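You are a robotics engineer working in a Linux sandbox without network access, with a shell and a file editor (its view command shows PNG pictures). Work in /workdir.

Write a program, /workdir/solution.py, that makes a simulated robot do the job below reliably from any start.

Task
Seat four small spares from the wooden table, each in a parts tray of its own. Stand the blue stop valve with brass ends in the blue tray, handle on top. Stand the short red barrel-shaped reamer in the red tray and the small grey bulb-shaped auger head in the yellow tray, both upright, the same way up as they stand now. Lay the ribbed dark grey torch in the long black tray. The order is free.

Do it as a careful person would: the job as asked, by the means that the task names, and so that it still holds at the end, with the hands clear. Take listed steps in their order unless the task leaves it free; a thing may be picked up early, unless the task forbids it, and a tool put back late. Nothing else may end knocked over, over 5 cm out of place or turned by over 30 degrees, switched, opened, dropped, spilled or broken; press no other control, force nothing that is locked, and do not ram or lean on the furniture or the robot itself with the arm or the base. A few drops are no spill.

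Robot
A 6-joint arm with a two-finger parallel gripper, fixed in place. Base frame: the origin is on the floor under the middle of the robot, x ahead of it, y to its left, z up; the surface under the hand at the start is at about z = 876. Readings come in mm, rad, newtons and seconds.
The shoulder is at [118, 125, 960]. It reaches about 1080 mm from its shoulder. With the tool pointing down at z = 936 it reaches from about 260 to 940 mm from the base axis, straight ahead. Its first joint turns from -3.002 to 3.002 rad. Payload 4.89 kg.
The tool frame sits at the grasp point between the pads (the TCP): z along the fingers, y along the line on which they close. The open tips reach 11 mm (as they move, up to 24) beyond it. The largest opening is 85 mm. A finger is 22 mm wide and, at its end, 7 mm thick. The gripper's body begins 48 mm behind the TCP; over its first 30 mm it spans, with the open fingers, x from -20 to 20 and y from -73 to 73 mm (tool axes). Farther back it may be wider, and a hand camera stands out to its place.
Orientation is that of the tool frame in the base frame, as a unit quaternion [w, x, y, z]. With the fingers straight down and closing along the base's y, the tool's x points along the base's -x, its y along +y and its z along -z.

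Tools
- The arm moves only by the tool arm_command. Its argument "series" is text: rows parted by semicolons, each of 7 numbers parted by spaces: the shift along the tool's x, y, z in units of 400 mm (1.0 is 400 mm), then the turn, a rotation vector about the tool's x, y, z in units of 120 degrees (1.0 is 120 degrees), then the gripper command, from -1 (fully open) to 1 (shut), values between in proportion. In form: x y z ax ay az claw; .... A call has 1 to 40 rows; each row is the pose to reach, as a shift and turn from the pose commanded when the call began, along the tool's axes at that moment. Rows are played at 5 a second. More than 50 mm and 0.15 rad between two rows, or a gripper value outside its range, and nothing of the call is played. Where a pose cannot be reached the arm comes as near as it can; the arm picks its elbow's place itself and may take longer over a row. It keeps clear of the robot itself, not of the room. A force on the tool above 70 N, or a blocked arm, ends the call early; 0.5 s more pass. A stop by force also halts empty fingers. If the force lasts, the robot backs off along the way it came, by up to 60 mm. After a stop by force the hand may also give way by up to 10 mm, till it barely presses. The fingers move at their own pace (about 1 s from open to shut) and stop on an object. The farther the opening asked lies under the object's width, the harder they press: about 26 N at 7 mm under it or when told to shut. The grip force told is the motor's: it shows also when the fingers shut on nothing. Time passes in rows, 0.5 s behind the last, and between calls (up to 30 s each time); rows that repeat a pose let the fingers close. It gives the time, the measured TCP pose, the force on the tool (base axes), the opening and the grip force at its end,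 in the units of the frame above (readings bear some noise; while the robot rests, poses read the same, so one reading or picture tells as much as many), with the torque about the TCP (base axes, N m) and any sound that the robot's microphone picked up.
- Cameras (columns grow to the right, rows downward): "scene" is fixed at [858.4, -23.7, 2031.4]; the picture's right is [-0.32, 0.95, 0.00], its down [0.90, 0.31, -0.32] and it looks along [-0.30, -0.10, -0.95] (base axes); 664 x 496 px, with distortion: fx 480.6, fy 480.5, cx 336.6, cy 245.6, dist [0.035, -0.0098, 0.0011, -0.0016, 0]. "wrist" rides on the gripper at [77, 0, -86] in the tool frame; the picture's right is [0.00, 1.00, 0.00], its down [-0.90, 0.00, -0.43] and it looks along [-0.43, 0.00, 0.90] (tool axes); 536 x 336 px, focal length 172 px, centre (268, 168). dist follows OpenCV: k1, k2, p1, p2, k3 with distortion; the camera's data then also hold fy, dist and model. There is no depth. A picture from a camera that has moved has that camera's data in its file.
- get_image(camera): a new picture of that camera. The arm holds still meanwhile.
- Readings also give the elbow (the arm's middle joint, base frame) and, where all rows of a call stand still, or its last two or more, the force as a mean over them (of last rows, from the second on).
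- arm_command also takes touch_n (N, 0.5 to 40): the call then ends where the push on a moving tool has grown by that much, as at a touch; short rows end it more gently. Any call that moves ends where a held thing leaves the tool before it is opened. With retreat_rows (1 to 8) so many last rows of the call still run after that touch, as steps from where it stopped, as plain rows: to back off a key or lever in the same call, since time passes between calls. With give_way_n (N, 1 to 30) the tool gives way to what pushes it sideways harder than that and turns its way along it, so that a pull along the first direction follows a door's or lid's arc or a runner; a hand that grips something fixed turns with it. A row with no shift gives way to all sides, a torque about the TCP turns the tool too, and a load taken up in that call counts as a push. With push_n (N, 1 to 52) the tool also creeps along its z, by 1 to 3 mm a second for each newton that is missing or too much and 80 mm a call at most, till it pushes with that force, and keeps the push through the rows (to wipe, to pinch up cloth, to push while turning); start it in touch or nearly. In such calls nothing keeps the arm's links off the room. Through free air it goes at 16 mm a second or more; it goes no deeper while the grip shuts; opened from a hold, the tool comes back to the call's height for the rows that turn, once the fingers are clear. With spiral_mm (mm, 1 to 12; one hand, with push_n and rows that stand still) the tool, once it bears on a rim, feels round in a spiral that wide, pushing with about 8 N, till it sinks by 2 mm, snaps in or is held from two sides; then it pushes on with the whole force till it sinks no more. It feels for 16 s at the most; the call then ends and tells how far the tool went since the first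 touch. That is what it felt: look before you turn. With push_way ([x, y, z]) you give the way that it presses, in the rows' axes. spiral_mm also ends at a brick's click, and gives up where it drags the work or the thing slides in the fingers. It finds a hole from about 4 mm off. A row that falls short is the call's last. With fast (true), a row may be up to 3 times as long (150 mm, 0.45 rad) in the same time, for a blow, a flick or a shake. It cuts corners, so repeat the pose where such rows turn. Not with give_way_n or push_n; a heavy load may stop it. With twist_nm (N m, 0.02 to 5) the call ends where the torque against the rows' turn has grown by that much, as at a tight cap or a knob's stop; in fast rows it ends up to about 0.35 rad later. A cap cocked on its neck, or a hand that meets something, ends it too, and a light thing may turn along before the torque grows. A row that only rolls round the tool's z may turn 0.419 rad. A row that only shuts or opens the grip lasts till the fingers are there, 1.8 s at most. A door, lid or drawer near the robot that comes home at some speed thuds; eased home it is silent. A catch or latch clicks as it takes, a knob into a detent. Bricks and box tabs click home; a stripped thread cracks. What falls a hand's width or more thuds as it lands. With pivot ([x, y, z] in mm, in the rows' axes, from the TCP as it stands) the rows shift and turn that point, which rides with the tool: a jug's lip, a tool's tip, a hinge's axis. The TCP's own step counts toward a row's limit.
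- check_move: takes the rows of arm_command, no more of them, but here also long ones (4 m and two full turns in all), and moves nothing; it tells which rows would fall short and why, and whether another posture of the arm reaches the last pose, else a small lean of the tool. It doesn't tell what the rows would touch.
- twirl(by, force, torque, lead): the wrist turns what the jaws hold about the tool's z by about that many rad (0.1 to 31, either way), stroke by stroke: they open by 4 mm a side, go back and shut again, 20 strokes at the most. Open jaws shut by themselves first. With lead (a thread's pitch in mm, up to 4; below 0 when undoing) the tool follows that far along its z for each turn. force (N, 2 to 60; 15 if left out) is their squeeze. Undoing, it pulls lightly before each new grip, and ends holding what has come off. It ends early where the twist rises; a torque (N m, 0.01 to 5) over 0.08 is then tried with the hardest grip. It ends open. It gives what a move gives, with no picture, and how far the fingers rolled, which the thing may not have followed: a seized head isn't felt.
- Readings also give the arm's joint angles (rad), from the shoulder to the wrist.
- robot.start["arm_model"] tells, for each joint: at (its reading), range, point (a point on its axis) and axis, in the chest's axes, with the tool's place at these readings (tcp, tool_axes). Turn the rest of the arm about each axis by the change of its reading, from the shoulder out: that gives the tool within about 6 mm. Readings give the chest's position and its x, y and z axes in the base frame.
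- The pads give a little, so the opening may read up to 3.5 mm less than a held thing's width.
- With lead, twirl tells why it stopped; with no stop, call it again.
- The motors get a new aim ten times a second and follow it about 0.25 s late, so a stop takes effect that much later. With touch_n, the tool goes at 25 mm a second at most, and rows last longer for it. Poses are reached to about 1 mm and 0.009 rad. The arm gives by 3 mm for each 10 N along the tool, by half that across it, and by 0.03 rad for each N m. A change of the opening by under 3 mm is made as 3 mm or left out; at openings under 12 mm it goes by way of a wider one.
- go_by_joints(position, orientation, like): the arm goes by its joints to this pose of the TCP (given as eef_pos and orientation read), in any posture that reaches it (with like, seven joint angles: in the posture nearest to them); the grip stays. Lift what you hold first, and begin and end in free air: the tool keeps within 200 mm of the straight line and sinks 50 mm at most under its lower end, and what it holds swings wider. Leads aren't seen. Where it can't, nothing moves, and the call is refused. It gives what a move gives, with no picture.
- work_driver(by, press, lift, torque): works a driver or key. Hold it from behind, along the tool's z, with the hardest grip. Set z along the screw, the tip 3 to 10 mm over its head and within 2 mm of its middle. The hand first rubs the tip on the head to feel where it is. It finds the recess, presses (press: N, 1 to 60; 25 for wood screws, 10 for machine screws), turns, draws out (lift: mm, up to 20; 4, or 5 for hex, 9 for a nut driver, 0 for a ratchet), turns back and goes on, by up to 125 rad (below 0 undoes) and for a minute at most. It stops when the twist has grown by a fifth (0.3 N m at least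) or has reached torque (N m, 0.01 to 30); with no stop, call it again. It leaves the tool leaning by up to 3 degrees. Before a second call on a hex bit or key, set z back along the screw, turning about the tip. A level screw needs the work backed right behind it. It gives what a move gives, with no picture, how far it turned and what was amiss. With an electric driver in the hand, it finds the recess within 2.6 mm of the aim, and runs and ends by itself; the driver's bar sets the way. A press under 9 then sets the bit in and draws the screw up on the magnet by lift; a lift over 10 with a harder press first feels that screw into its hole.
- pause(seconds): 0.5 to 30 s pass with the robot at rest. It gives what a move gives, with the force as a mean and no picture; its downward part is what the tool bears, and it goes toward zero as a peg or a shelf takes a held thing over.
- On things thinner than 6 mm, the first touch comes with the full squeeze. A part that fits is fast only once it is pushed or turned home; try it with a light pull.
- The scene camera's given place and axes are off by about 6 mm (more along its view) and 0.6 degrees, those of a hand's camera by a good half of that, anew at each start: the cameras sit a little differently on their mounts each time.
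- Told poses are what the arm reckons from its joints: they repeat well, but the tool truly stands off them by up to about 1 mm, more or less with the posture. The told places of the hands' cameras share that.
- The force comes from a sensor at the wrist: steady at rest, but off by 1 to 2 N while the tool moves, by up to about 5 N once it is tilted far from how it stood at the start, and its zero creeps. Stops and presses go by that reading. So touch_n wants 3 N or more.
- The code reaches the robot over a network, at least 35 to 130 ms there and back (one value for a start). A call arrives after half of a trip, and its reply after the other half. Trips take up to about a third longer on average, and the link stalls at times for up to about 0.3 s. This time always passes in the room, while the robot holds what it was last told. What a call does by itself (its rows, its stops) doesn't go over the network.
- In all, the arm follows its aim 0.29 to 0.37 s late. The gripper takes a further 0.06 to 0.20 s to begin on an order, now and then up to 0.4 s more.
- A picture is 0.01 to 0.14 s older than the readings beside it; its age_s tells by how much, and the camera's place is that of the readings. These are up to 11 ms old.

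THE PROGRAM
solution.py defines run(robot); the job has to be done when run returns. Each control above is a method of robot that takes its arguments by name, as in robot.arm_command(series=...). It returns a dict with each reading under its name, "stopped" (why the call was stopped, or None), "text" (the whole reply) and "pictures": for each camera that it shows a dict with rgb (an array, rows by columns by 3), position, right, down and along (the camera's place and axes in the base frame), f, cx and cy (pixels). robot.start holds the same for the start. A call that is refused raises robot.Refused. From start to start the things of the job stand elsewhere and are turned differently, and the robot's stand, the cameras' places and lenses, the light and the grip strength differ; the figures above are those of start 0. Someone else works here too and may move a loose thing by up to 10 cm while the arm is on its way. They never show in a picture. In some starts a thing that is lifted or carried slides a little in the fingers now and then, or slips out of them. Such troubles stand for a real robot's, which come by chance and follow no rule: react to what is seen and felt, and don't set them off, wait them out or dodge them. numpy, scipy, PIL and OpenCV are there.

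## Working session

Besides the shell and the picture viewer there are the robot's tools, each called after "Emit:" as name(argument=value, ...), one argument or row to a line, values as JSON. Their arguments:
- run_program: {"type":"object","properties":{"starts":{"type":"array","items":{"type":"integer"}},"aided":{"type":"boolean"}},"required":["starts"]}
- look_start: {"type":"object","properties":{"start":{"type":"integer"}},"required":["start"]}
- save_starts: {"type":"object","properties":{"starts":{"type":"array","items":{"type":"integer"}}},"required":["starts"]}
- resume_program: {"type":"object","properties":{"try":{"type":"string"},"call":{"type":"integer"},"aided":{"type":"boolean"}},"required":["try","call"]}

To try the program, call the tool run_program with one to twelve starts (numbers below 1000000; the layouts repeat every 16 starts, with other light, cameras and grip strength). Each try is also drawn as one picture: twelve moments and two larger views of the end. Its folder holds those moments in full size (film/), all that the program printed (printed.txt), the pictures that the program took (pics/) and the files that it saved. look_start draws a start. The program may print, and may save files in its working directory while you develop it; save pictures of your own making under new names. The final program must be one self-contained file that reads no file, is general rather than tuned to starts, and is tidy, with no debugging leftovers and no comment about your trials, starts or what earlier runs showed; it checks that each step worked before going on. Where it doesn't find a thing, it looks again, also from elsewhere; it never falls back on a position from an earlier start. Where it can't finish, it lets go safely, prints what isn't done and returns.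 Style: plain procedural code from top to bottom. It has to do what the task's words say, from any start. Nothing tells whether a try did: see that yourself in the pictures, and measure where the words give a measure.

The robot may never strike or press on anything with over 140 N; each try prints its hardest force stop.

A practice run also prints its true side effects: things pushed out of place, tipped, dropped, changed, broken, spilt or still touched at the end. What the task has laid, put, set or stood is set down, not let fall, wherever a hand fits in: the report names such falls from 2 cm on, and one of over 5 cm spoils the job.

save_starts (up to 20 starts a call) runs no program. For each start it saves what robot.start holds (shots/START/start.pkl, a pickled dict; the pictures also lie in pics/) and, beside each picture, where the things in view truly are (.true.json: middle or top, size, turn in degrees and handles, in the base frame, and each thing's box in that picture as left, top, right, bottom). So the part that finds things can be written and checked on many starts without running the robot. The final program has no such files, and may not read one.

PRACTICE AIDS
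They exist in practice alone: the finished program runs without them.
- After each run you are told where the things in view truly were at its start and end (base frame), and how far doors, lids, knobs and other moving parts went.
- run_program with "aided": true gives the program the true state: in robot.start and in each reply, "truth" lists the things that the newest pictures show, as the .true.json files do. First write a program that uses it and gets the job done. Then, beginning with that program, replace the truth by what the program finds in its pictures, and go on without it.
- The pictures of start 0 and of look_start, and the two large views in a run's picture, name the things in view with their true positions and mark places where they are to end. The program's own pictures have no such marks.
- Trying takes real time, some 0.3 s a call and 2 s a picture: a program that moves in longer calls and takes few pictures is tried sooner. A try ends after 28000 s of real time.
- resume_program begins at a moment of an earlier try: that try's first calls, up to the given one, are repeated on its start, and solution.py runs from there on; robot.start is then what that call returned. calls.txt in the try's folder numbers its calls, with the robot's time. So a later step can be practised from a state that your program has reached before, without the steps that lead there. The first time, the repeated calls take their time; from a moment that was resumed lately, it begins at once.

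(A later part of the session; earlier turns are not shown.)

```bash
cd /workdir; cat dev/p3_plan.py
```

```text
# ---------------------------------------------------------------- the arm and the hand

CAMERA = np.array([77.0, 0.0, -86.0])
FULL_OPENING = 85.0
GRIP_MARGIN = 20.0
TIGHT_MARGIN = 9.0


def tool_axes(pose):
    """A pose is (x, y, z, yaw, pitch, roll). Pitch leans the fingers towards the yaw; roll tips the closing line."""
    pose = np.asarray(pose)
    return turn(2, pose[..., 3]) @ turn(0, pose[..., 5]) @ turn(1, -pose[..., 4]) @ np.diag([-1.0, 1.0, -1.0])


def attitude(axes):
    """Yaw, pitch and roll of the given tool axes."""
    yaw = np.arctan2(-axes[..., 0, 1], axes[..., 1, 1])
    return np.stack([yaw, np.arctan2(-axes[..., 2, 0], -axes[..., 2, 2]), np.arcsin(np.clip(axes[..., 2, 1], -1, 1))], -1)


def carried(poses, points):
    """Points given in the tool's axes, in the base frame at each pose."""
    return points @ np.swapaxes(tool_axes(poses), -1, -2) + poses[..., None, :3]


def arm_sizes(start):
    """The link lengths of the arm, from its model."""
    model = start["arm_model"]
    points, axes = np.array(model["point"]), np.array(model["axis"])
    tcp, along = np.array(model["tcp"]), np.array(model["tool_axes"])[:, 2]
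    hand = (tcp - points[5]) @ along
    wrist = tcp - hand * along

    def across(a, b):
        return np.linalg.norm(np.cross(b - a, axes[1]))

    return SimpleNamespace(shoulder=points[0] + start["chest position"], hand=hand, side=(wrist - points[0]) @ axes[1],
                           upper=across(points[1], points[3]), fore=across(points[3], points[4]),
                           link=across(points[4], wrist), roll_limit=model["range"][6][1] - 0.12)


def posture(arm, poses):
    """For each pose: whether the arm reaches it with ease, and the middles of its wrist joints."""
    axes = tool_axes(poses)
    wrist = poses[:, :3] - arm.hand * axes[..., 2] - arm.shoulder
    radius = np.maximum(np.hypot(wrist[:, 0], wrist[:, 1]), arm.side + 1)
    swing = np.arctan2(wrist[:, 1], wrist[:, 0]) - np.arcsin(arm.side / radius)
    normal = np.c_[-np.sin(swing), np.cos(swing), 0 * swing]
    link = np.cross(axes[..., 2], normal)
    link /= np.linalg.norm(link, axis=1, keepdims=True) + 1e-9
    second = wrist - arm.link * link
    first = second - arm.side * normal
    elbow = np.arccos(np.clip(((first ** 2).sum(1) - arm.upper ** 2 - arm.fore ** 2) / (2 * arm.upper * arm.fore), -1, 1))
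    roll = np.arctan2((np.cross(-link, axes[..., 0]) * axes[..., 2]).sum(1), -(link * axes[..., 0]).sum(1))
    roll = swing - poses[:, 3] + wrap(roll - swing + poses[:, 3])
    easy = ((elbow > 0.35) & (elbow < 2.6) & (abs(roll) < arm.roll_limit) & (radius > 290)
            & (np.hypot(poses[:, 0], poses[:, 1]) > 290) & (abs((axes[..., 2] * normal).sum(1)) < 0.9))
    return easy, np.stack([wrist, second, first], 1) + arm.shoulder


def tip_reach(opening):
    """How far the fingertips stand beyond the TCP at this opening."""
    return np.sqrt(57.2 ** 2 - (opening / 2 - 5.4) ** 2) - 32.5


def hand_blocks(opening):
    """The fingers, their links and the palm as boxes in the tool's axes."""
    half, tip = opening / 2, tip_reach(opening)
    finger = [((-11, 11), (half, half + 8), (tip - 14, tip)),
              ((-11, 11), (half, half + 17), (tip - 40, tip - 16)),
              ((-18, 18), (half, half + 31), (tip - 62, tip - 44)),
              ((-20, 20), (0, max(half + 31, 66)), (-90, -50))]
    return finger + [(x, (-y[1], -y[0]), z) for x, y, z in finger]


def hand_points(opening):
    """Points on the outside of the hand, its camera and the last link, in the tool's axes."""
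    points = []
    for spans in hand_blocks(opening) + [((42, 95), (-24, 24), (-112, -82))]:
        box = grid(*(np.linspace(low, high, int((high - low) / 12) + 2) for low, high in spans))
        points.append(box[(box[:, 2] == spans[2][1]) | np.isin(box[:, 0], spans[0]) & (box[:, 2] == spans[2][0])])
    return np.vstack(points + [ring(2, -70, 43, 20)] + [ring(2, level, 55, 24) for level in range(-82, -260, -24)])


# ---------------------------------------------------------------- the height map

MAP_CORNER = np.array([50.0, -1150.0])
MAP_SHAPE = (430, 650)
CELL = 3.0
BARE = -1000.0
MARGINS = np.array([0.0, 3, 6, 9, 12, 18, 24])
JOINT_RADIUS = 63


def cells(points):
    index = np.clip(np.rint((points[..., :2] - MAP_CORNER) / CELL), 0, np.array(MAP_SHAPE) - 1).astype(int)
    return index[..., 0], index[..., 1]


def widened(image, radius):
    side = 2 * int(round(radius / CELL)) + 1
    return cv2.dilate(image, cv2.getStructuringElement(cv2.MORPH_ELLIPSE, (side, side)))


def relief(thing):
    """The thing's own height map."""
    image = np.full(MAP_SHAPE, BARE, np.float32)
    pieces = [points @ thing.axes.T + thing.at for _, points in MODELS[thing.name].pieces]
    for points in sorted(pieces, key=lambda piece: piece[:, 2].max()):
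        fill_hull(image, ((points[:, :2] - MAP_CORNER) / CELL)[:, ::-1], float(points[:, 2].max()))
    return image


def map_points(world, points):
    """Enter new surface points; they replace what was known there, but for tall things, which may overhang."""
    seen = np.full(MAP_SHAPE, BARE, np.float32)
    np.maximum.at(seen, cells(points), np.float32(points[:, 2]))
    seen = np.where(seen > BARE, seen, cv2.erode(cv2.dilate(seen, np.ones((3, 3))), np.ones((3, 3))))
    keep = (seen == BARE) | (world.heights > np.maximum(seen, TABLE + 115))
    world.heights = np.where(keep, world.heights, seen)


def forget(heights, thing):
    """Take the thing's own surface out of a height map."""
    top = outline(thing)[:, 2].max()
    heights[(widened(relief(thing), 12) > BARE) & (heights < top + 15)] = BARE


def obstacles(world, without=None):
    """Heights of all that stands on the table, widened by each of the margins and by a joint's radius."""
    for thing in world.things.values():
        forget(world.heights, thing)
    heights = np.where(world.heights > TABLE + 9, world.heights, np.float32(BARE))
    for thing in world.things.values():
        if thing.name != without:
            own = relief(thing)
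            if thing.name in TRAYS:
                own[own < TABLE + TRAYS[thing.name].floor + 1] = BARE
                own[own > BARE] = TABLE + TRAYS[thing.name].height
            heights = np.maximum(heights, own)
    return np.stack([widened(heights, radius) for radius in (*MARGINS, JOINT_RADIUS)], -1)


def room(world, maps, poses, points, floor=TABLE):
    """The free space round the tool's points at each pose, up to 24; negative in a clash or out of reach."""
    easy, joints = posture(world.arm, poses)
    result = np.full(len(poses), -1000.0)
    for chunk in np.array_split(np.flatnonzero(easy), 1 + easy.sum() // 300) if easy.any() else ():
        where = carried(poses[chunk], points)
        gaps = np.maximum(MARGINS, where[..., 2:] - maps[cells(where)][..., :-1]).min(-1)
        over_floor = np.where(points[:, 2] > -30, 24, where[..., 2] - floor).min(1)
        under = np.maximum(maps[cells(joints[chunk])][..., -1], TABLE)
        over_joints = (joints[chunk, :, 2] - JOINT_RADIUS - under).min(1)
        result[chunk] = np.minimum(gaps.min(1) - 0.3 * (gaps <= 0).sum(1), np.minimum(over_floor, over_joints))
    return result


# ---------------------------------------------------------------- planning

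def bearing(point):
    return np.arctan2(point[1], point[0])


def raised(poses, height):
    return poses + np.multiply.outer(height, [0, 0, 1, 0, 0, 0])


def sidestep(poses, distance):
    return poses + np.concatenate([tool_axes(poses)[..., 1] * distance, 0 * poses[..., :3]], -1)


def crowding(space):
    return np.maximum(18 - space, 0) ** 2 / 10


def plan_look(world, point, distance, lowest, side):
    """A pose from which the hand's camera, off in the direction `side`, sees the point clear of the fingers."""
    options = grid(bearing(point) + np.arange(-180, 151, 15) * DEG, np.array([-34, -26, -18, -10, 0, 12]) * DEG, [0], (1, 1.15, 1.3))
    poses = np.c_[np.zeros((len(options), 3)), options[:, :3]]
    axes = tool_axes(poses)
    rays = axes @ [-np.sin(10 * DEG), 0, np.cos(10 * DEG)]
    poses[:, :3] = point - rays * distance * options[:, 3:] - axes @ CAMERA
    maps, hand = obstacles(world), hand_points(FULL_OPENING)
    space = np.min([room(world, maps, sidestep(poses, step), hand) for step in (-32, 32)], axis=0)
    cost = (2 * (24 - space) + 50 * np.linalg.norm(rays + side / np.linalg.norm(side), axis=1) + 60 * options[:, 3]
            + 2 * abs(poses[:, 3] - world.pose[3]) + np.maximum(lowest - poses[:, 2], 0))
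    return poses[cost.argmin()] if space[cost.argmin()] > 10 else None


def axes_in_hand(part, poses):
    """The part's axes in those of the tool, once the pads have squared it up."""
    how = PARTS[part.name].rests[part.state]
    axes = part.axes if how.period else turn(2, poses[..., 3]) @ how.axes
    return np.swapaxes(tool_axes(poses * [1, 1, 1, 1, 1, 0]), -1, -2) @ axes


def grip_poses(part, grip):
    """The poses from which the grip can be taken, and for each how much shallower it is than at best."""
    middle = part.at + part.axes @ grip.point
    yaws, rolls = bearing(middle) + np.arange(-180, 180, 10) * DEG, [0]
    if grip.closing is not None:
        line = part.axes[:, grip.closing]
        yaws = np.arctan2(-line[0], line[1]) + np.arange(-2, 3) * np.pi
        rolls = np.array([-24, -18, -12, -8, -4, 0, 4, 8, 12, 18, 24] if part.state else [-12, -8, -4, 0, 4, 8, 12]) * DEG
    pitches = np.arange(-70, 56, 5) if part.state else np.arange(-35, 26, 5)
    yaw, pitch, roll, tip = grid(yaws, pitches * DEG, rolls, grip.tips).T
    poses = np.c_[np.tile(middle, (len(yaw), 1)), yaw, pitch, roll]
    tip = tip + 11 * abs(np.sin(pitch)) + (grip.width / 2 + 8) * abs(np.sin(roll))
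    headroom = middle[2] - part.floor - tip
    depth = np.clip(headroom / np.cos(pitch), 8 if part.state else -4, 24)
    poses[:, :3] += tool_axes(poses)[..., 2] * (depth - tip_reach(grip.width))[:, None]
    poses[:, 2] += np.maximum(depth * np.cos(pitch) - headroom, 0)
    return poses, tip - grip.tips[0]


def plan_grip(world, maps, part):
    """The best grip on the part, or None. For a fallen part, grips by which it can be righted come first."""
    rests, plans = PARTS[part.name].rests, []
    how = rests[part.state]
    for (rank, grip), margin in itertools.product(enumerate(how.grips), (GRIP_MARGIN, TIGHT_MARGIN)):
        poses, shallow = grip_poses(part, grip)
        lift = max(outline(part)[:, 2].max() - part.floor - grip.tips[0] + 14, 45)
        space = room(world, maps, poses, hand_points(grip.width + margin), part.floor)
        space[~posture(world.arm, raised(poses, lift))[0]] = -1000
        _, pitch, roll = attitude(rests[how.then].axes @ np.swapaxes(axes_in_hand(part, poses), -1, -2)).T
        rights = (pitch > -66 * DEG) & (pitch < 51 * DEG) & (abs(roll) < 5 * DEG) & (space > 3)
        lean = np.where(pitch > 0, 14, 6) * pitch ** 2 + 6 * poses[:, 4] ** 2
        cost = (crowding(space) + 0.5 * shallow + 20 * abs(poses[:, 5]) + 0.7 * abs(poses[:, 3] - world.pose[3])
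                + np.where(rights, lean, 40 + 20 * abs(poses[:, 4])) + 8 * rank + GRIP_MARGIN - margin)
        for failed in world.failed:
            if np.linalg.norm(failed.pose[:3] - part.at) < 60:
                cost += 25 * (space < failed.space + 3) + 25 * (abs(poses[:, 3:] - failed.pose[3:]).sum(1) < 12 * DEG)
        k = cost.argmin()
        plans.append(SimpleNamespace(pose=poses[k], lift=lift, grip=grip, opening=grip.width + margin, rights=rights[k],
                                     space=space[k], cost=cost[k]))
    return min((plan for plan in plans if plan.space > -4), key=lambda plan: plan.cost, default=None)


def load_points(held):
    return corners(held.name)[::2] @ held.axes.T + held.at


def plan_set_down(world, maps, spots, state, floor):
    """Ways of setting the held part down in the given rest at one of the spots (x, y, cost), the best first."""
    held = world.held
    _, pitch, roll = attitude(PARTS[held.name].rests[state].axes @ held.axes.T)
    standing = placed(held.name, state, 0, 0, 0, floor)
    lift = outline(standing)[:, 2].max() - floor + 20
    points, plans = np.vstack([hand_points(held.width + GRIP_MARGIN), load_points(held)]), []
    for yaw in bearing(spots[0]) + np.arange(-180, 180, 15) * DEG:
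        poses = np.c_[spots[:, :2], np.tile([standing.at[2], yaw, pitch, roll], (len(spots), 1))]
        poses[:, :3] -= tool_axes(poses[0]) @ held.at
        space = room(world, maps, poses, points, floor)
        space[~posture(world.arm, raised(poses, 125))[0]] = -1000
        cost = crowding(space) + spots[:, 2] + 0.7 * abs(yaw - world.pose[3])
        k = cost.argmin()
        axes = tool_axes(poses[k]) @ held.axes @ standing.axes.T
        part = placed(held.name, state, *spots[k, :2], bearing(axes[:, 0]), floor)
        plans.append(SimpleNamespace(pose=poses[k], lift=lift, part=part, space=space[k], cost=cost[k]))
    return sorted((plan for plan in plans if plan.space > 5), key=lambda plan: plan.cost)


def tray_spots(box):
    offsets = grid(np.arange(-40, 41, 10), np.arange(-40, 41, 10), [0])
    return np.c_[(offsets @ box.axes.T + box.at)[:, :2], 0.12 * np.linalg.norm(offsets, axis=1)]


def table_spots(world, maps):
    """Places where the table was seen to be bare, with a cost that grows near other things and far from the hand."""
    bare = cv2.blur(np.float32(abs(world.heights - TABLE) < 7), (41, 41))
    clearance = CELL * cv2.distanceTransform(np.uint8(maps[..., 0] < TABLE + 15), cv2.DIST_L2, 5)
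    spots = grid(range(420, 800, 25), range(-700, 500, 25))
    spots = spots[(bare[cells(spots)] > 0.25) & (clearance[cells(spots)] > 55) & (np.linalg.norm(spots, axis=1) < 800)]
    cost = 0.03 * np.linalg.norm(spots - world.pose[:2], axis=1) - 0.25 * np.minimum(clearance[cells(spots)], 120)
    return np.c_[spots, cost][np.argsort(cost)[:70]]


def plan_stopover(world, maps):
    """Where to set the held part down on the table: righted if it can be, else so that the next grip can right it."""
    held, spots = world.held, table_spots(world, maps)
    if not len(spots):
        return None
    plans = plan_set_down(world, maps, spots, PARTS[held.name].rests[held.state].then, TABLE)
    if plans:
        return plans[0]
    plans = plan_set_down(world, maps, spots, held.state, TABLE)
    grips = [plan_grip(world, maps, plan.part) for plan in plans]
    costs = [plan.cost + (grip.cost if grip else 200) for plan, grip in zip(plans, grips)]
    return plans[np.argmin(costs)] if plans else None


def path_rows(corners_of_path, step):
    """Poses along straight legs, easing in and out of each leg."""
    rows = []
    for a, b in zip(corners_of_path, corners_of_path[1:]):
        length = max(np.linalg.norm(b[:3] - a[:3]) / step, abs(b[3:] - a[3:]).sum() / 0.14)
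        if length > 0.01:
            share = np.linspace(0, 1, int(1.3 * length) + 3)[1:, None]
            rows.extend(a + (b - a) * (0.4 * share + 0.6 * share ** 2 * (3 - 2 * share)))
    return np.array(rows or corners_of_path[-1:])


def plan_path(world, goal):
    """The corners of a clear way to the goal: straight if it can be, else higher up and nearer to the base."""
    maps, start = np.maximum(obstacles(world), TABLE), world.pose
    points = hand_points(max(world.opening, world.reply["width"]))
    if world.held:
        load = load_points(world.held)
        points = np.vstack([points, load, load - world.held.sag * UP @ world.axes])
    best, best_cost = [start, goal], np.inf
    for height, radius in itertools.product((0, 1010, 1040, 1070, 1110, 1160, 1220), (2000, 900, 820, 740, 660)):
        inner = []
        for end in (start, goal):
            via = end.copy()
            via[:2] *= min(1, radius / np.hypot(*end[:2]))
            via[2] = max(via[2], height)
            inner.append(via)
        path = [start, *inner, goal]
        rows = path_rows(path, 15)
        nearness = np.min([np.linalg.norm((rows - end) * [1, 1, 1, 100, 100, 100], axis=1) for end in (start, goal)], axis=0)
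        lack = np.minimum(3 + nearness / 3, 24) - room(world, maps, rows, points)
        cost = 60 * max(lack[nearness > 8].max(initial=0), 0) + np.linalg.norm(np.diff(path, axis=0)[:, :3], axis=1).sum()
        if cost < best_cost:
            best, best_cost = path, cost
    return best
```

```bash
cd /workdir; cat dev/p4_act.py; cat dev/wrap.py; cat dev/x_stress.py; cat dev/ls.sh dev/lg.sh
```

```text
# ---------------------------------------------------------------- moving

class Setback(Exception):
    """A step did not work; it has to be tried afresh."""


def take_reading(world, reply):
    w, x, y, z = reply["orientation"]
    world.reply = reply
    world.axes = Rotation.from_quat([x, y, z, w]).as_matrix()
    world.pose = np.r_[reply["eef_pos"], attitude(world.axes)]
    near = reply["joint angles"][0] - reply["joint angles"][6]
    world.pose[3] = near + wrap(world.pose[3] - near)


def play(world, rows, **options):
    """Play poses as rows; returns why the arm stopped early, or None."""
    claw = 1 - 2 * world.opening / FULL_OPENING
    rows = np.vstack([rows, rows[-1]])
    for chunk in np.array_split(rows, 1 + (len(rows) - 1) // 40):
        shifts = (chunk[:, :3] - world.pose[:3]) @ world.axes / 400
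        turns = Rotation.from_matrix(world.axes.T @ tool_axes(chunk)).as_rotvec() / (120 * DEG)
        series = "; ".join(" ".join(f"{value:.5f}" for value in (*row, claw)) for row in np.c_[shifts, turns])
        take_reading(world, world.robot.arm_command(series=series, **options))
        if world.reply["stopped"] or np.linalg.norm(world.pose[:3] - chunk[-1, :3]) > 12:
            return world.reply["stopped"] or "it fell short"
    return None


def set_opening(world, opening):
    world.opening = min(opening, FULL_OPENING)
    play(world, world.pose[None])


def check_hold(world, rows, stopped):
    """Make sure that the part is still held as it was; if it is gone, note where along the rows to look for it."""
    held = world.held
    if not held or (abs(world.reply["width"] - held.width) < 5 and "left the tool" not in (stopped or "")):
        return
    set_opening(world, 0)
    if world.reply["width"] > 5:
        held.width, held.sag = world.reply["width"], 35
        raise Setback("it slid in the fingers")
    way = rows[:np.linalg.norm(rows[:, :3] - world.pose[:3], axis=1).argmin() + 1, :3]
    behind = np.linalg.norm((way - way[-1])[:, :2], axis=1)
    world.places[held.name] = [way[abs(behind - 55).argmin()] if stopped else way[0], *way[::-1]]
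    world.fallen.add(held.name)
    world.held = None
    raise Setback("it slipped out of the fingers")


def move(world, path, step=40):
    """Follow a path through free air; the hand has to arrive, and with what it holds."""
    rows = path_rows(path, step)
    stopped = play(world, rows)
    check_hold(world, rows, stopped)
    if stopped:
        raise Setback(f"the arm did not arrive ({stopped})")


def travel(world, goal):
    move(world, plan_path(world, goal), 35 if world.held else 45)


def feel_down(world, goal, step, force):
    """Go straight to the goal in even steps; returns whether a touch ended the way."""
    share = np.linspace(0, 1, int(np.linalg.norm(goal[:3] - world.pose[:3]) / step) + 2)[1:, None]
    rows = world.pose + (goal - world.pose) * share
    stopped = play(world, rows, touch_n=force)
    check_hold(world, rows, stopped)
    return bool(stopped)


def back_off(world):
    """Bring the empty hand straight up, out from among the things; by the joints if it is stuck."""
    for height in (60, 40, 20):
        goal = raised(world.pose, height)
        if posture(world.arm, goal[None])[0][0] and not play(world, path_rows([world.pose, goal], 15)):
            return
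    if not posture(world.arm, world.pose[None])[0][0] and np.hypot(*world.pose[:2]) < 600:
        start = world.robot.start
        take_reading(world, world.robot.go_by_joints(position=list(start["eef_pos"]), orientation=list(start["orientation"]),
                                                     like=list(start["joint angles"])))


# ---------------------------------------------------------------- looking

def hand_view(world):
    """A picture from the hand's camera, with the hand and what it holds blanked out."""
    view = make_view(world.robot.get_image(camera="wrist")["pictures"]["wrist"], world.mount)
    clear = np.ones(view.rgb.shape[:2], np.float32)
    solids = [grid(*spans) for spans in hand_blocks(world.reply["width"]) + [((-38, 38), (-42, 42), (-80, -62))]]
    for points in solids + ([load_points(world.held)] if world.held else []):
        fill_hull(clear, project(view, carried(world.pose, points)), 0.0)
    return blanked(view, cv2.erode(clear, np.ones((7, 7))))


def scene_view(world):
    return make_view(world.robot.get_image(camera="scene")["pictures"]["scene"])


def look(world, point, distance=240, lowest=0, side=UP):
    """Two views of the point, side by side, which also go into the height map; none if it is out of reach."""
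    pose = plan_look(world, point, distance, lowest, side)
    if pose is None:
        return []
    half = min(0.09 * distance, 30)
    first, second = sorted((sidestep(pose, step) for step in (-half, half)), key=lambda p: np.linalg.norm(p - world.pose))
    travel(world, first)
    if world.opening < FULL_OPENING:
        set_opening(world, FULL_OPENING)
    views = [hand_view(world)]
    move(world, [world.pose, second])
    views.append(hand_view(world))
    views[0].points = stereo_points(*views)
    map_points(world, views[0].points)
    return views


def polar(radius, degrees):
    return np.array([radius * np.cos(degrees * DEG), radius * np.sin(degrees * DEG), TABLE])


def survey(world):
    """Look over the work space from high up and set the hand's camera right; returns the pairs of views."""
    stations = [(470, 12), (470, -20), (500, -52), (830, -42), (830, -15), (830, 12)]
    if bearing(world.pose) < -0.3:
        stations = stations[2::-1] + stations[:2:-1]
    pairs = [pair for pair in (look(world, polar(*station), 390, 1170) for station in stations) if pair]
    views = [view for pair in pairs for view in pair]
    world.mount = finger_offset(views[::-1], world.pose[:3], world.axes, world.reply["width"])
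    for view in views:
        view.at = view.at + world.mount @ view.axes
    world.heights[:] = BARE
    for view, _ in pairs:
        map_points(world, view.points + world.mount @ view.axes)
    world.clutter = world.heights.copy()
    return pairs


def share_of(heights, low, high):
    return np.mean((heights > TABLE + low) & (heights < TABLE + high)) if len(heights) else 0.0


def weighed(world, things, points=np.zeros((0, 3))):
    """The things that the heights allow, the likeliest first; `points` are surface points from their own views.

    A part that was met before is likelier near its last place, and as a new bump on what was bare table.
    """
    allowed = []
    for thing in things:
        here = cells(thing.at + grid(range(-12, 13, 3), range(-12, 13, 3), [0]))
        around = cells(thing.at + grid(range(-150, 151, 6), range(-150, 151, 6), [0]))
        under = points[np.linalg.norm(points[:, :2] - thing.at[:2], axis=1) < 14, 2]
        if not (thing.name in PARTS and holder(world.things, thing.at)):
            on_table = share_of(world.heights[around], -7, 7) > 0.02 and 320 < np.hypot(*thing.at[:2]) < 1120
            if not on_table or share_of(world.heights[here], np.ptp(outline(thing)[:, 2]) + 20, 1000) > 0.3:
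                continue
            was_bare = share_of(world.clutter[here], -12, 12)
            if len(under) > 60 and share_of(under, -10, 7) > 0.7:
                thing.score -= 0.15
            elif was_bare > 0.7 and share_of(under, 12, 110) > 0.5:
                thing.score += 0.1
            elif was_bare < 0.3 and thing.name in world.met:
                thing.score -= 0.12
        if thing.name in world.met:
            thing.score -= max(np.linalg.norm((thing.at - world.places[thing.name][0])[:2]) - 150, 0) / 2000
        allowed.append(thing)
    return sorted(allowed, key=lambda thing: -thing.score)


def leads(world, name, groups, states=(0,)):
    """The likely poses of the thing in groups of views from high up, the best first."""
    found = []
    for views in groups:
        middle, radius = (views[0].at, 330) if views[0].at[2] < TABLE + 600 else (polar(650, -12), 700)
        found += search(name, views, world.things if name in PARTS else {}, middle, radius, 5 if name in PARTS else 2, states)
    distinct = []
    for thing in weighed(world, found):
        if all(np.linalg.norm(thing.at - other.at) > 40 for other in distinct):
            distinct.append(thing)
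    return distinct


def update_trays(world, views):
    """Follow the trays that lie under these views; returns the names of those that were seen well."""
    seen = []
    for name in TRAYS:
        old = world.things.get(name)
        if old and beyond_walls(old, views[0].at) < 90:
            new = refine(old, views)
            if new.score < TRAYS[name].sure:
                others = [box for box in search(name, views, {}, old.at, 160, 2) if box.score > new.score + 0.1]
                new = others[0] if others else new
            if new.score > TRAYS[name].sure:
                world.things[name] = new
                seen.append(name)
    return seen


def find_tray(world, name):
    """Make sure that the tray's place is known, by looking again from other places if need be."""
    for point in [None] + stations_near(world.pose):
        if name in world.things:
            return True
        views = [scene_view(world)] if point is None else look(world, point, 330, 1120)
        found = leads(world, name, [views] if views else [])
        if found and found[0].score > TRAYS[name].sure:
            world.things[name] = found[0]
    return name in world.things


def stations_near(point):
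    """Places that together cover the work space, the nearest first."""
    stations = [polar(radius, degrees) for radius, step in ((430, 24), (630, 16), (830, 12)) for degrees in range(-56, 29, step)]
    return sorted(stations, key=lambda station: np.linalg.norm(station[:2] - point[:2]))


def close_views(world, point, side=UP):
    views = look(world, np.r_[point[:2], floor_at(world.things, point) + 20], side=side)
    if views:
        update_trays(world, views)
    return [without_rims(view, world.things) for view in views]


def inspect(world, name, point):
    """Look closely at a place; returns the best fit of the part there or nearby, if there is any."""
    views = close_views(world, point)
    found = search(name, views, world.things, point, 190, 5, range(len(PARTS[name].rests))) if views else []
    found = weighed(world, found, fresh=True)
    if not found or found[0].score < PARTS[name].sure or np.linalg.norm((found[0].at - point)[:2]) > 50:
        return found[0] if found else None
    best = found[0]
    has_two_ends = PARTS[name].rests[best.state].period == FULL_TURN
    rivals = [part for part in found if part.score > best.score - 0.07 and np.linalg.norm(part.at - best.at) < 70
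              and (part.state != best.state or has_two_ends and abs(wrap(part.yaw - best.yaw)) > 2)]
    if rivals:
        way = best.axes[:, 2 if best.state else 1] * [1, 1, 0] + [1e-3, 0, 0]
        more = close_views(world, best.at, UP + 0.45 * way / np.linalg.norm(way))
        scores = [refine(part, views + more).score for part in [best] + rivals]
        best = ([best] + rivals)[np.argmax(scores)]
    return best


def places_to_try(world, name):
    """Where to look for the part: where it should be, then where the scene camera hints, then all over."""
    places = world.places[name]
    yield from places
    yield from (part.at for part in leads(world, name, [[scene_view(world)]], range(len(PARTS[name].rests)))[:2])
    yield from stations_near(places[0] if places else world.pose[:3])


def locate(world, name):
    """Find the part by close looks; the last of them is from straight above it."""
    world.things.pop(name, None)
    tried, doubtful = [], []
    for point in places_to_try(world, name):
        if any(np.linalg.norm((point - other)[:2]) < 70 for other in tried):
            continue
        tried.append(point)
        part = inspect(world, name, point)
        if part and part.score > 0.85 * PARTS[name].sure and np.linalg.norm((part.at - point)[:2]) > 50:
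            tried.append(part.at)
            part = inspect(world, name, part.at)
        if part and part.score > 0.85 * PARTS[name].sure and np.linalg.norm((part.at - tried[-1])[:2]) < 50:
            doubtful.append(part)
            if part.score > PARTS[name].sure:
                break
    part = max(doubtful, key=lambda part: part.score, default=None)
    if part:
        world.things[name], world.places[name] = part, [part.at]
        if name not in world.met:
            forget(world.clutter, part)
            world.met.add(name)
    return part


# ---------------------------------------------------------------- the steps

def pick_up(world, part, plan):
    """Come down round the part, close on it and lift it."""
    above = raised(plan.pose, plan.lift)
    if world.pose[2] > above[2] + 30:
        world.opening = plan.opening
    travel(world, above)
    if world.opening != plan.opening:
        set_opening(world, plan.opening)
    seen = refine(part, [without_rims(hand_view(world), world.things)])
    moved = seen.score < 0.55 * part.score or np.linalg.norm(seen.at - part.at) > 7
    if moved and np.linalg.norm(part.at - world.doubted) > 4:
        world.doubted = part.at
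        raise Setback("it is no longer where it was seen")
    world.failed.append(plan)
    if feel_down(world, plan.pose, 5, 6) and world.pose[2] - plan.pose[2] > 4:
        raise Setback("the hand touched something on its way down")
    set_opening(world, 0)
    if abs(world.reply["width"] - plan.grip.width) > 6:
        set_opening(world, plan.opening)
        raise Setback("the fingers did not close on it")
    world.failed.clear()
    axes = axes_in_hand(part, plan.pose)
    at = (part.at + part.axes @ plan.grip.point - world.pose[:3]) @ world.axes - axes @ plan.grip.point
    world.held = SimpleNamespace(name=part.name, state=part.state, at=at * [1, 0, 1], axes=axes, width=world.reply["width"], sag=0)
    forget(world.heights, world.things.pop(part.name))
    move(world, [world.pose, above], 15)


def set_down(world, plan, way_is_clear):
    """Lower the part till it bears on the floor, open the fingers and leave upwards."""
    held = world.held
    slow = raised(plan.pose, 30 + held.sag)
    if world.pose[2] > slow[2] + 5:
        if way_is_clear:
            move(world, [world.pose, slow], 15)
        elif feel_down(world, slow, 5, 5):
            raise Setback("it touched something on its way down")
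    touched = feel_down(world, raised(plan.pose, -8), 2.5, 4)
    if touched and world.pose[2] > plan.pose[2] + 8:
        feel_down(world, raised(plan.pose, -8), 1.5, 5)
    let_go(world)
    world.places[held.name] = [plan.part.at]
    world.things[held.name] = plan.part
    move(world, [world.pose, raised(world.pose, plan.lift)], 15)


def let_go(world):
    held, world.held = world.held, None
    world.fallen.discard(held.name)
    set_opening(world, held.width + GRIP_MARGIN)


def deliver(world):
    """Set the held part down in its tray, or on the table if it has to be gripped anew first."""
    held = world.held
    name = PARTS[held.name].tray
    tray_floor = TABLE + TRAYS[name].floor
    for _ in range(3):
        box, maps = world.things[name], obstacles(world)
        final = PARTS[held.name].rests[held.state].then == 0
        plans = plan_set_down(world, maps, tray_spots(box), 0, tray_floor) if final else []
        if not plans:
            break
        within = holder(world.things, world.pose[:3]) == name and not held.state
        travel(world, raised(plans[0].pose, held.sag + (45 if within else TABLE + TRAYS[name].height + 25 - tray_floor)))
        seen = within or name in update_trays(world, [hand_view(world)])
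        if np.linalg.norm(world.things[name].at - box.at) < 12:
            return set_down(world, plans[0], seen)
    plan = plan_stopover(world, obstacles(world))
    if not plan:
        raise Setback("there is no place to set it down")
    travel(world, raised(plan.pose, held.sag + 60))
    set_down(world, plan, False)


def seat(world, name):
    """Work on the part till a close look shows it seated. Returns whether it is, and whether it was handled."""
    handled = False
    for _ in range(14):
        try:
            if not world.held:
                part = locate(world, name) if find_tray(world, PARTS[name].tray) else None
                if not part:
                    print(f"{name}: it or its tray was not found")
                    break
                seated = part.state == 0 and holder(world.things, part.at) == PARTS[name].tray
                plan = None if seated and name not in world.fallen else plan_grip(world, obstacles(world, name), part)
                if seated and not (plan and plan.space > 5):
                    return True, handled
                if not plan:
                    print(f"{name}: there is no room for the fingers")
                    break
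                handled = True
                pick_up(world, part, plan)
            deliver(world)
        except (Setback, world.robot.Refused) as trouble:
            print(f"{name}: {trouble}")
            if not world.held:
                back_off(world)
    put_away(world)
    return False, handled


def put_away(world):
    """If a part is still held, lower it onto whatever is under it and let go there."""
    if world.held:
        world.places[world.held.name] = [world.pose[:3]]
        try:
            feel_down(world, raised(world.pose, TABLE + 25 - world.pose[2]), 4, 4)
            let_go(world)
        except Setback as trouble:
            print(f"while letting go: {trouble}")
            put_away(world)
        back_off(world)


def run(robot):
    world = SimpleNamespace(robot=robot, arm=arm_sizes(robot.start), mount=np.zeros(3), opening=FULL_OPENING, held=None,
                            heights=np.full(MAP_SHAPE, BARE, np.float32), things={}, places={}, met=set(), fallen=set(),
                            doubted=np.zeros(3), failed=[])
    take_reading(world, robot.start)
    groups = survey(world) + [[scene_view(world)]]
    for name in MODELS:
        found = leads(world, name, groups)
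        world.places[name] = [thing.at for thing in found[:4]]
        if found and found[0].score > MODELS[name].sure:
            world.things[name] = found[0]

    # Go round till a round finds nothing left to move, so that all four are seen in place at the end.
    for _ in range(4):
        results = {name: seat(world, name) for name in PARTS}
        if not any(handled for _, handled in results.values()):
            break
    back_off(world)
    open_items = [name for name, (seated, _) in results.items() if not seated]
    print("Not done: " + ", ".join(open_items) if open_items else "All four parts are seated.")


# ---- dev wrapper
import pickle as _pk, sys as _sys, time as _tm
_TN={'torch':'inspection torch','valve':'blue stop valve','reamer':'hand reamer','auger head':'auger head','blue tray':'25 mm weld cap bin','red tray':'25 mm weld bend bin','yellow tray':'15 mm brass cap bin','black tray':'black accessory tray'}
_L=open('log.txt','w');_D=[];_T={};_W=[None];_N=[0]
np.set_printoptions(precision=1,suppress=True,linewidth=250)
def _log(*a): print(*a,file=_L,flush=True)
_print=print
def print(*a,**k):
    _print(*a,**k)
    if 'file' not in k:_print('PRINT',*a,file=_L,flush=True)
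def _fmt(x):
    if isinstance(x,list): return '['+' | '.join(_fmt(y) for y in x[:4])+']'
    if isinstance(x,SimpleNamespace):
        if hasattr(x,'score'):
            t=_T.get(_TN[x.name]);e=(x.at[:2]-t.get('centre',t.get('top'))[:2]) if t else ''
            if t and x.name in PARTS: e=f"{e} z{t['centre'][2]:.0f} t{t['tilt']}"
            return f'{x.name} s{x.state} {x.score:.2f} at {x.at} yaw {np.degrees(x.yaw):.0f} err {e}'
        if hasattr(x,'pose') and hasattr(x,'space'): return f'pose {x.pose[:3]} {np.degrees(x.pose[3:])} space {x.space:.1f} lift {x.lift:.0f}'
        if hasattr(x,'at') and hasattr(x,'axes') and hasattr(x,'width'): return f'held {x.name} {x.at} {np.degrees(attitude(x.axes.T))}'
        return '.'
    return str(x)
def _trace(n):
    if n not in globals(): return
    f=globals()[n]
    def g(*a,**k):
        r=f(*a,**k);_log('  >',n,*[x for x in a if isinstance(x,str)],_fmt(r));return r
    globals()[n]=g
for _n in('leads','inspect','finger_offset','update_trays'):_trace(_n)
_pu=pick_up
def pick_up(w,part,plan): _log('  > grip',_fmt(plan),'open',plan.opening,'rights',plan.rights);return _pu(w,part,plan)
_sd=set_down
def set_down(w,plan,c): _log('  > set',_fmt(plan),'state',plan.part.state,c);return _sd(w,plan,c)
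_search=search
def search(*a,**k):
    r=_search(*a,**k)
    if _sys._getframe(1).f_code.co_name!='leads':_log('  > search',_fmt(r))
    return r
_refine=refine
def refine(*a,**k):
    r=_refine(*a,**k)
    if _sys._getframe(1).f_code.co_name not in('search','<genexpr>'):_log('  > refine',_fmt(r))
    return r
_tr=take_reading
def take_reading(w,r): _W[0]=w;_tr(w,r)
def _who():
    f=_sys._getframe(2);o=[]
    while f and f.f_code.co_name!='run':
        if f.f_code.co_name not in('g','play','<genexpr>','<listcomp>'):o.append(f.f_code.co_name)
        f=f.f_back
    return '<'.join(o[:4])
class _R:
    def __init__(s,r): s.r=r;s.start=r.start;s.Refused=r.Refused
    def __getattr__(s,n):
        def g(**k):
            r=getattr(s.r,n)(**k);_N[0]+=1
            for t in r.get('truth') or []:
                if 'centre' in t or t['name'] not in _T or 'top' in _T[t['name']]:_T[t['name']]=t
            if n=='get_image':
                w=_W[0];p=dict(r['pictures'][k['camera']]);who=_who()
                _D.append(dict(n=_N[0],who=who,cam=k['camera'],pic=p,truth=r.get('truth'),pose=w.pose.copy(),axes=w.axes.copy(),width=w.reply['width'],mount=w.mount.copy(),held=w.held and dict(vars(w.held)),things={a:dict(vars(b)) for a,b in w.things.items()}))
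                tr=[f"{a}:{t['centre']} y{t['yaw']:.0f} t{t['tilt']}" for t in r.get('truth') or [] for a in PARTS if _TN[a]==t['name'] and np.hypot(*(np.array(t['centre'][:2])-w.pose[:2]))<(250 if k['camera']=='wrist' else 9e9)]
                _log(_N[0],'IMG',k['camera'],who,*tr)
            elif 'eef_pos' in r:
                _log(_N[0],n[:3],_who(),f"t{r['time']}",r['eef_pos'],'w',r['width'],'g',r['grip_force'],'F',r['ft_force'],(r['stopped'] or '')[:60],*[l[:60] for l in r['text'].split('\n') if not l.startswith(('stopped','joints allow','time','eef','orient','ft_','torque:','width','grip_f','joint','elbow','chest'))])
            return r
        return g
_run=run
def run(robot):
    for t in robot.start.get('truth') or []:_T[t['name']]=t
    try:_run(_R(robot))
    finally:
        for d in _D:d['pic']['rgb']=cv2.imencode('.png',d['pic']['rgb'])[1]
        _pk.dump(dict(D=_D,heights=_W[0].heights,start={k:v for k,v in robot.start.items() if k!='pictures'}),open('data.pkl','wb'))
        _log('cpu',_tm.process_time())

# ---- dev: forced drops while carrying
_play=play;_DR={};_RNG=[None]
_MAXD={'auger head':2,'valve':2,'reamer':2,'torch':1}
def play(world,rows,**o):
    if _RNG[0] is None:_RNG[0]=np.random.default_rng(int(abs(world.robot.start['pictures']['wrist']['rgb'][::7,::7].sum())))
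    rng=_RNG[0];h=world.held
    if h and not o and _sys._getframe(2).f_code.co_name=='travel' and 6<len(rows)<38 and _DR.get(h.name,0)<_MAXD[h.name] and rng.random()<(0.9 if not h.state else 0.2):
        _DR[h.name]=_DR.get(h.name,0)+1
        k=int(rng.integers(2,len(rows)));ch=np.vstack([rows,rows[-1],rows[-1],rows[-1]])[:k+3]
        sh=(ch[:,:3]-world.pose[:3])@world.axes/400;tu=Rotation.from_matrix(world.axes.T@tool_axes(ch)).as_rotvec()/(120*DEG)
        claw=np.where(np.arange(len(ch))>=k-1,1-2*(h.width+7)/85,1)
        take_reading(world,world.robot.arm_command(series='; '.join(' '.join(f'{v:.5f}' for v in r) for r in np.c_[sh,tu,claw])))
        _log('DROP',h.name,k,len(rows),rows[k][:3])
        _play(world,world.pose[None])
        return 'the held thing left the tool'
    return _play(world,rows,**o)
#!/bin/bash
for r in "$@"; do echo "== $r"; grep -e '> inspect' -e '> grip' -e '> set' -e PRINT -e DROP -e '^cpu' /workdir/runs/$r/log.txt | sed -e 's/inspect auger head auger head/auger/; s/inspect \([a-z]*\) \1/\1/; s/^  > //; s/  */ /g; s/\[ /[/g; s/\.[0-9]\?\([] ]\)/\1/g; s/lift [0-9]* //; s/pose //; s/auger head/auger/; s/rights/r/' | cut -c1-120 | awk '{ if ($0==p) n++; else {if(n)print "  x" n+1; n=0; print}; p=$0}'; done
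#!/bin/bash
grep -v survey runs/$1/log.txt | grep -v -e 'refine .* tray' -e update_trays -e 'search \[[a-z]* tray' -e 'move<look' -e 'move<travel<look' -e 'set_opening<look' -e 'IMG wrist hand_view<look' -e 'leads .* tray' -e '> search' -e back_off| sed -e 's/hand_view<//; s/close_views<//; s/mean force.*//; s/ q [-0-9. ]*/ /; s/<pick_up<seat//; s/<set_down<deliver//; s/the force on the tool changed.*/touch/; s/inspect auger head auger/inspect auger/' | cut -c1-${2:-170}
```

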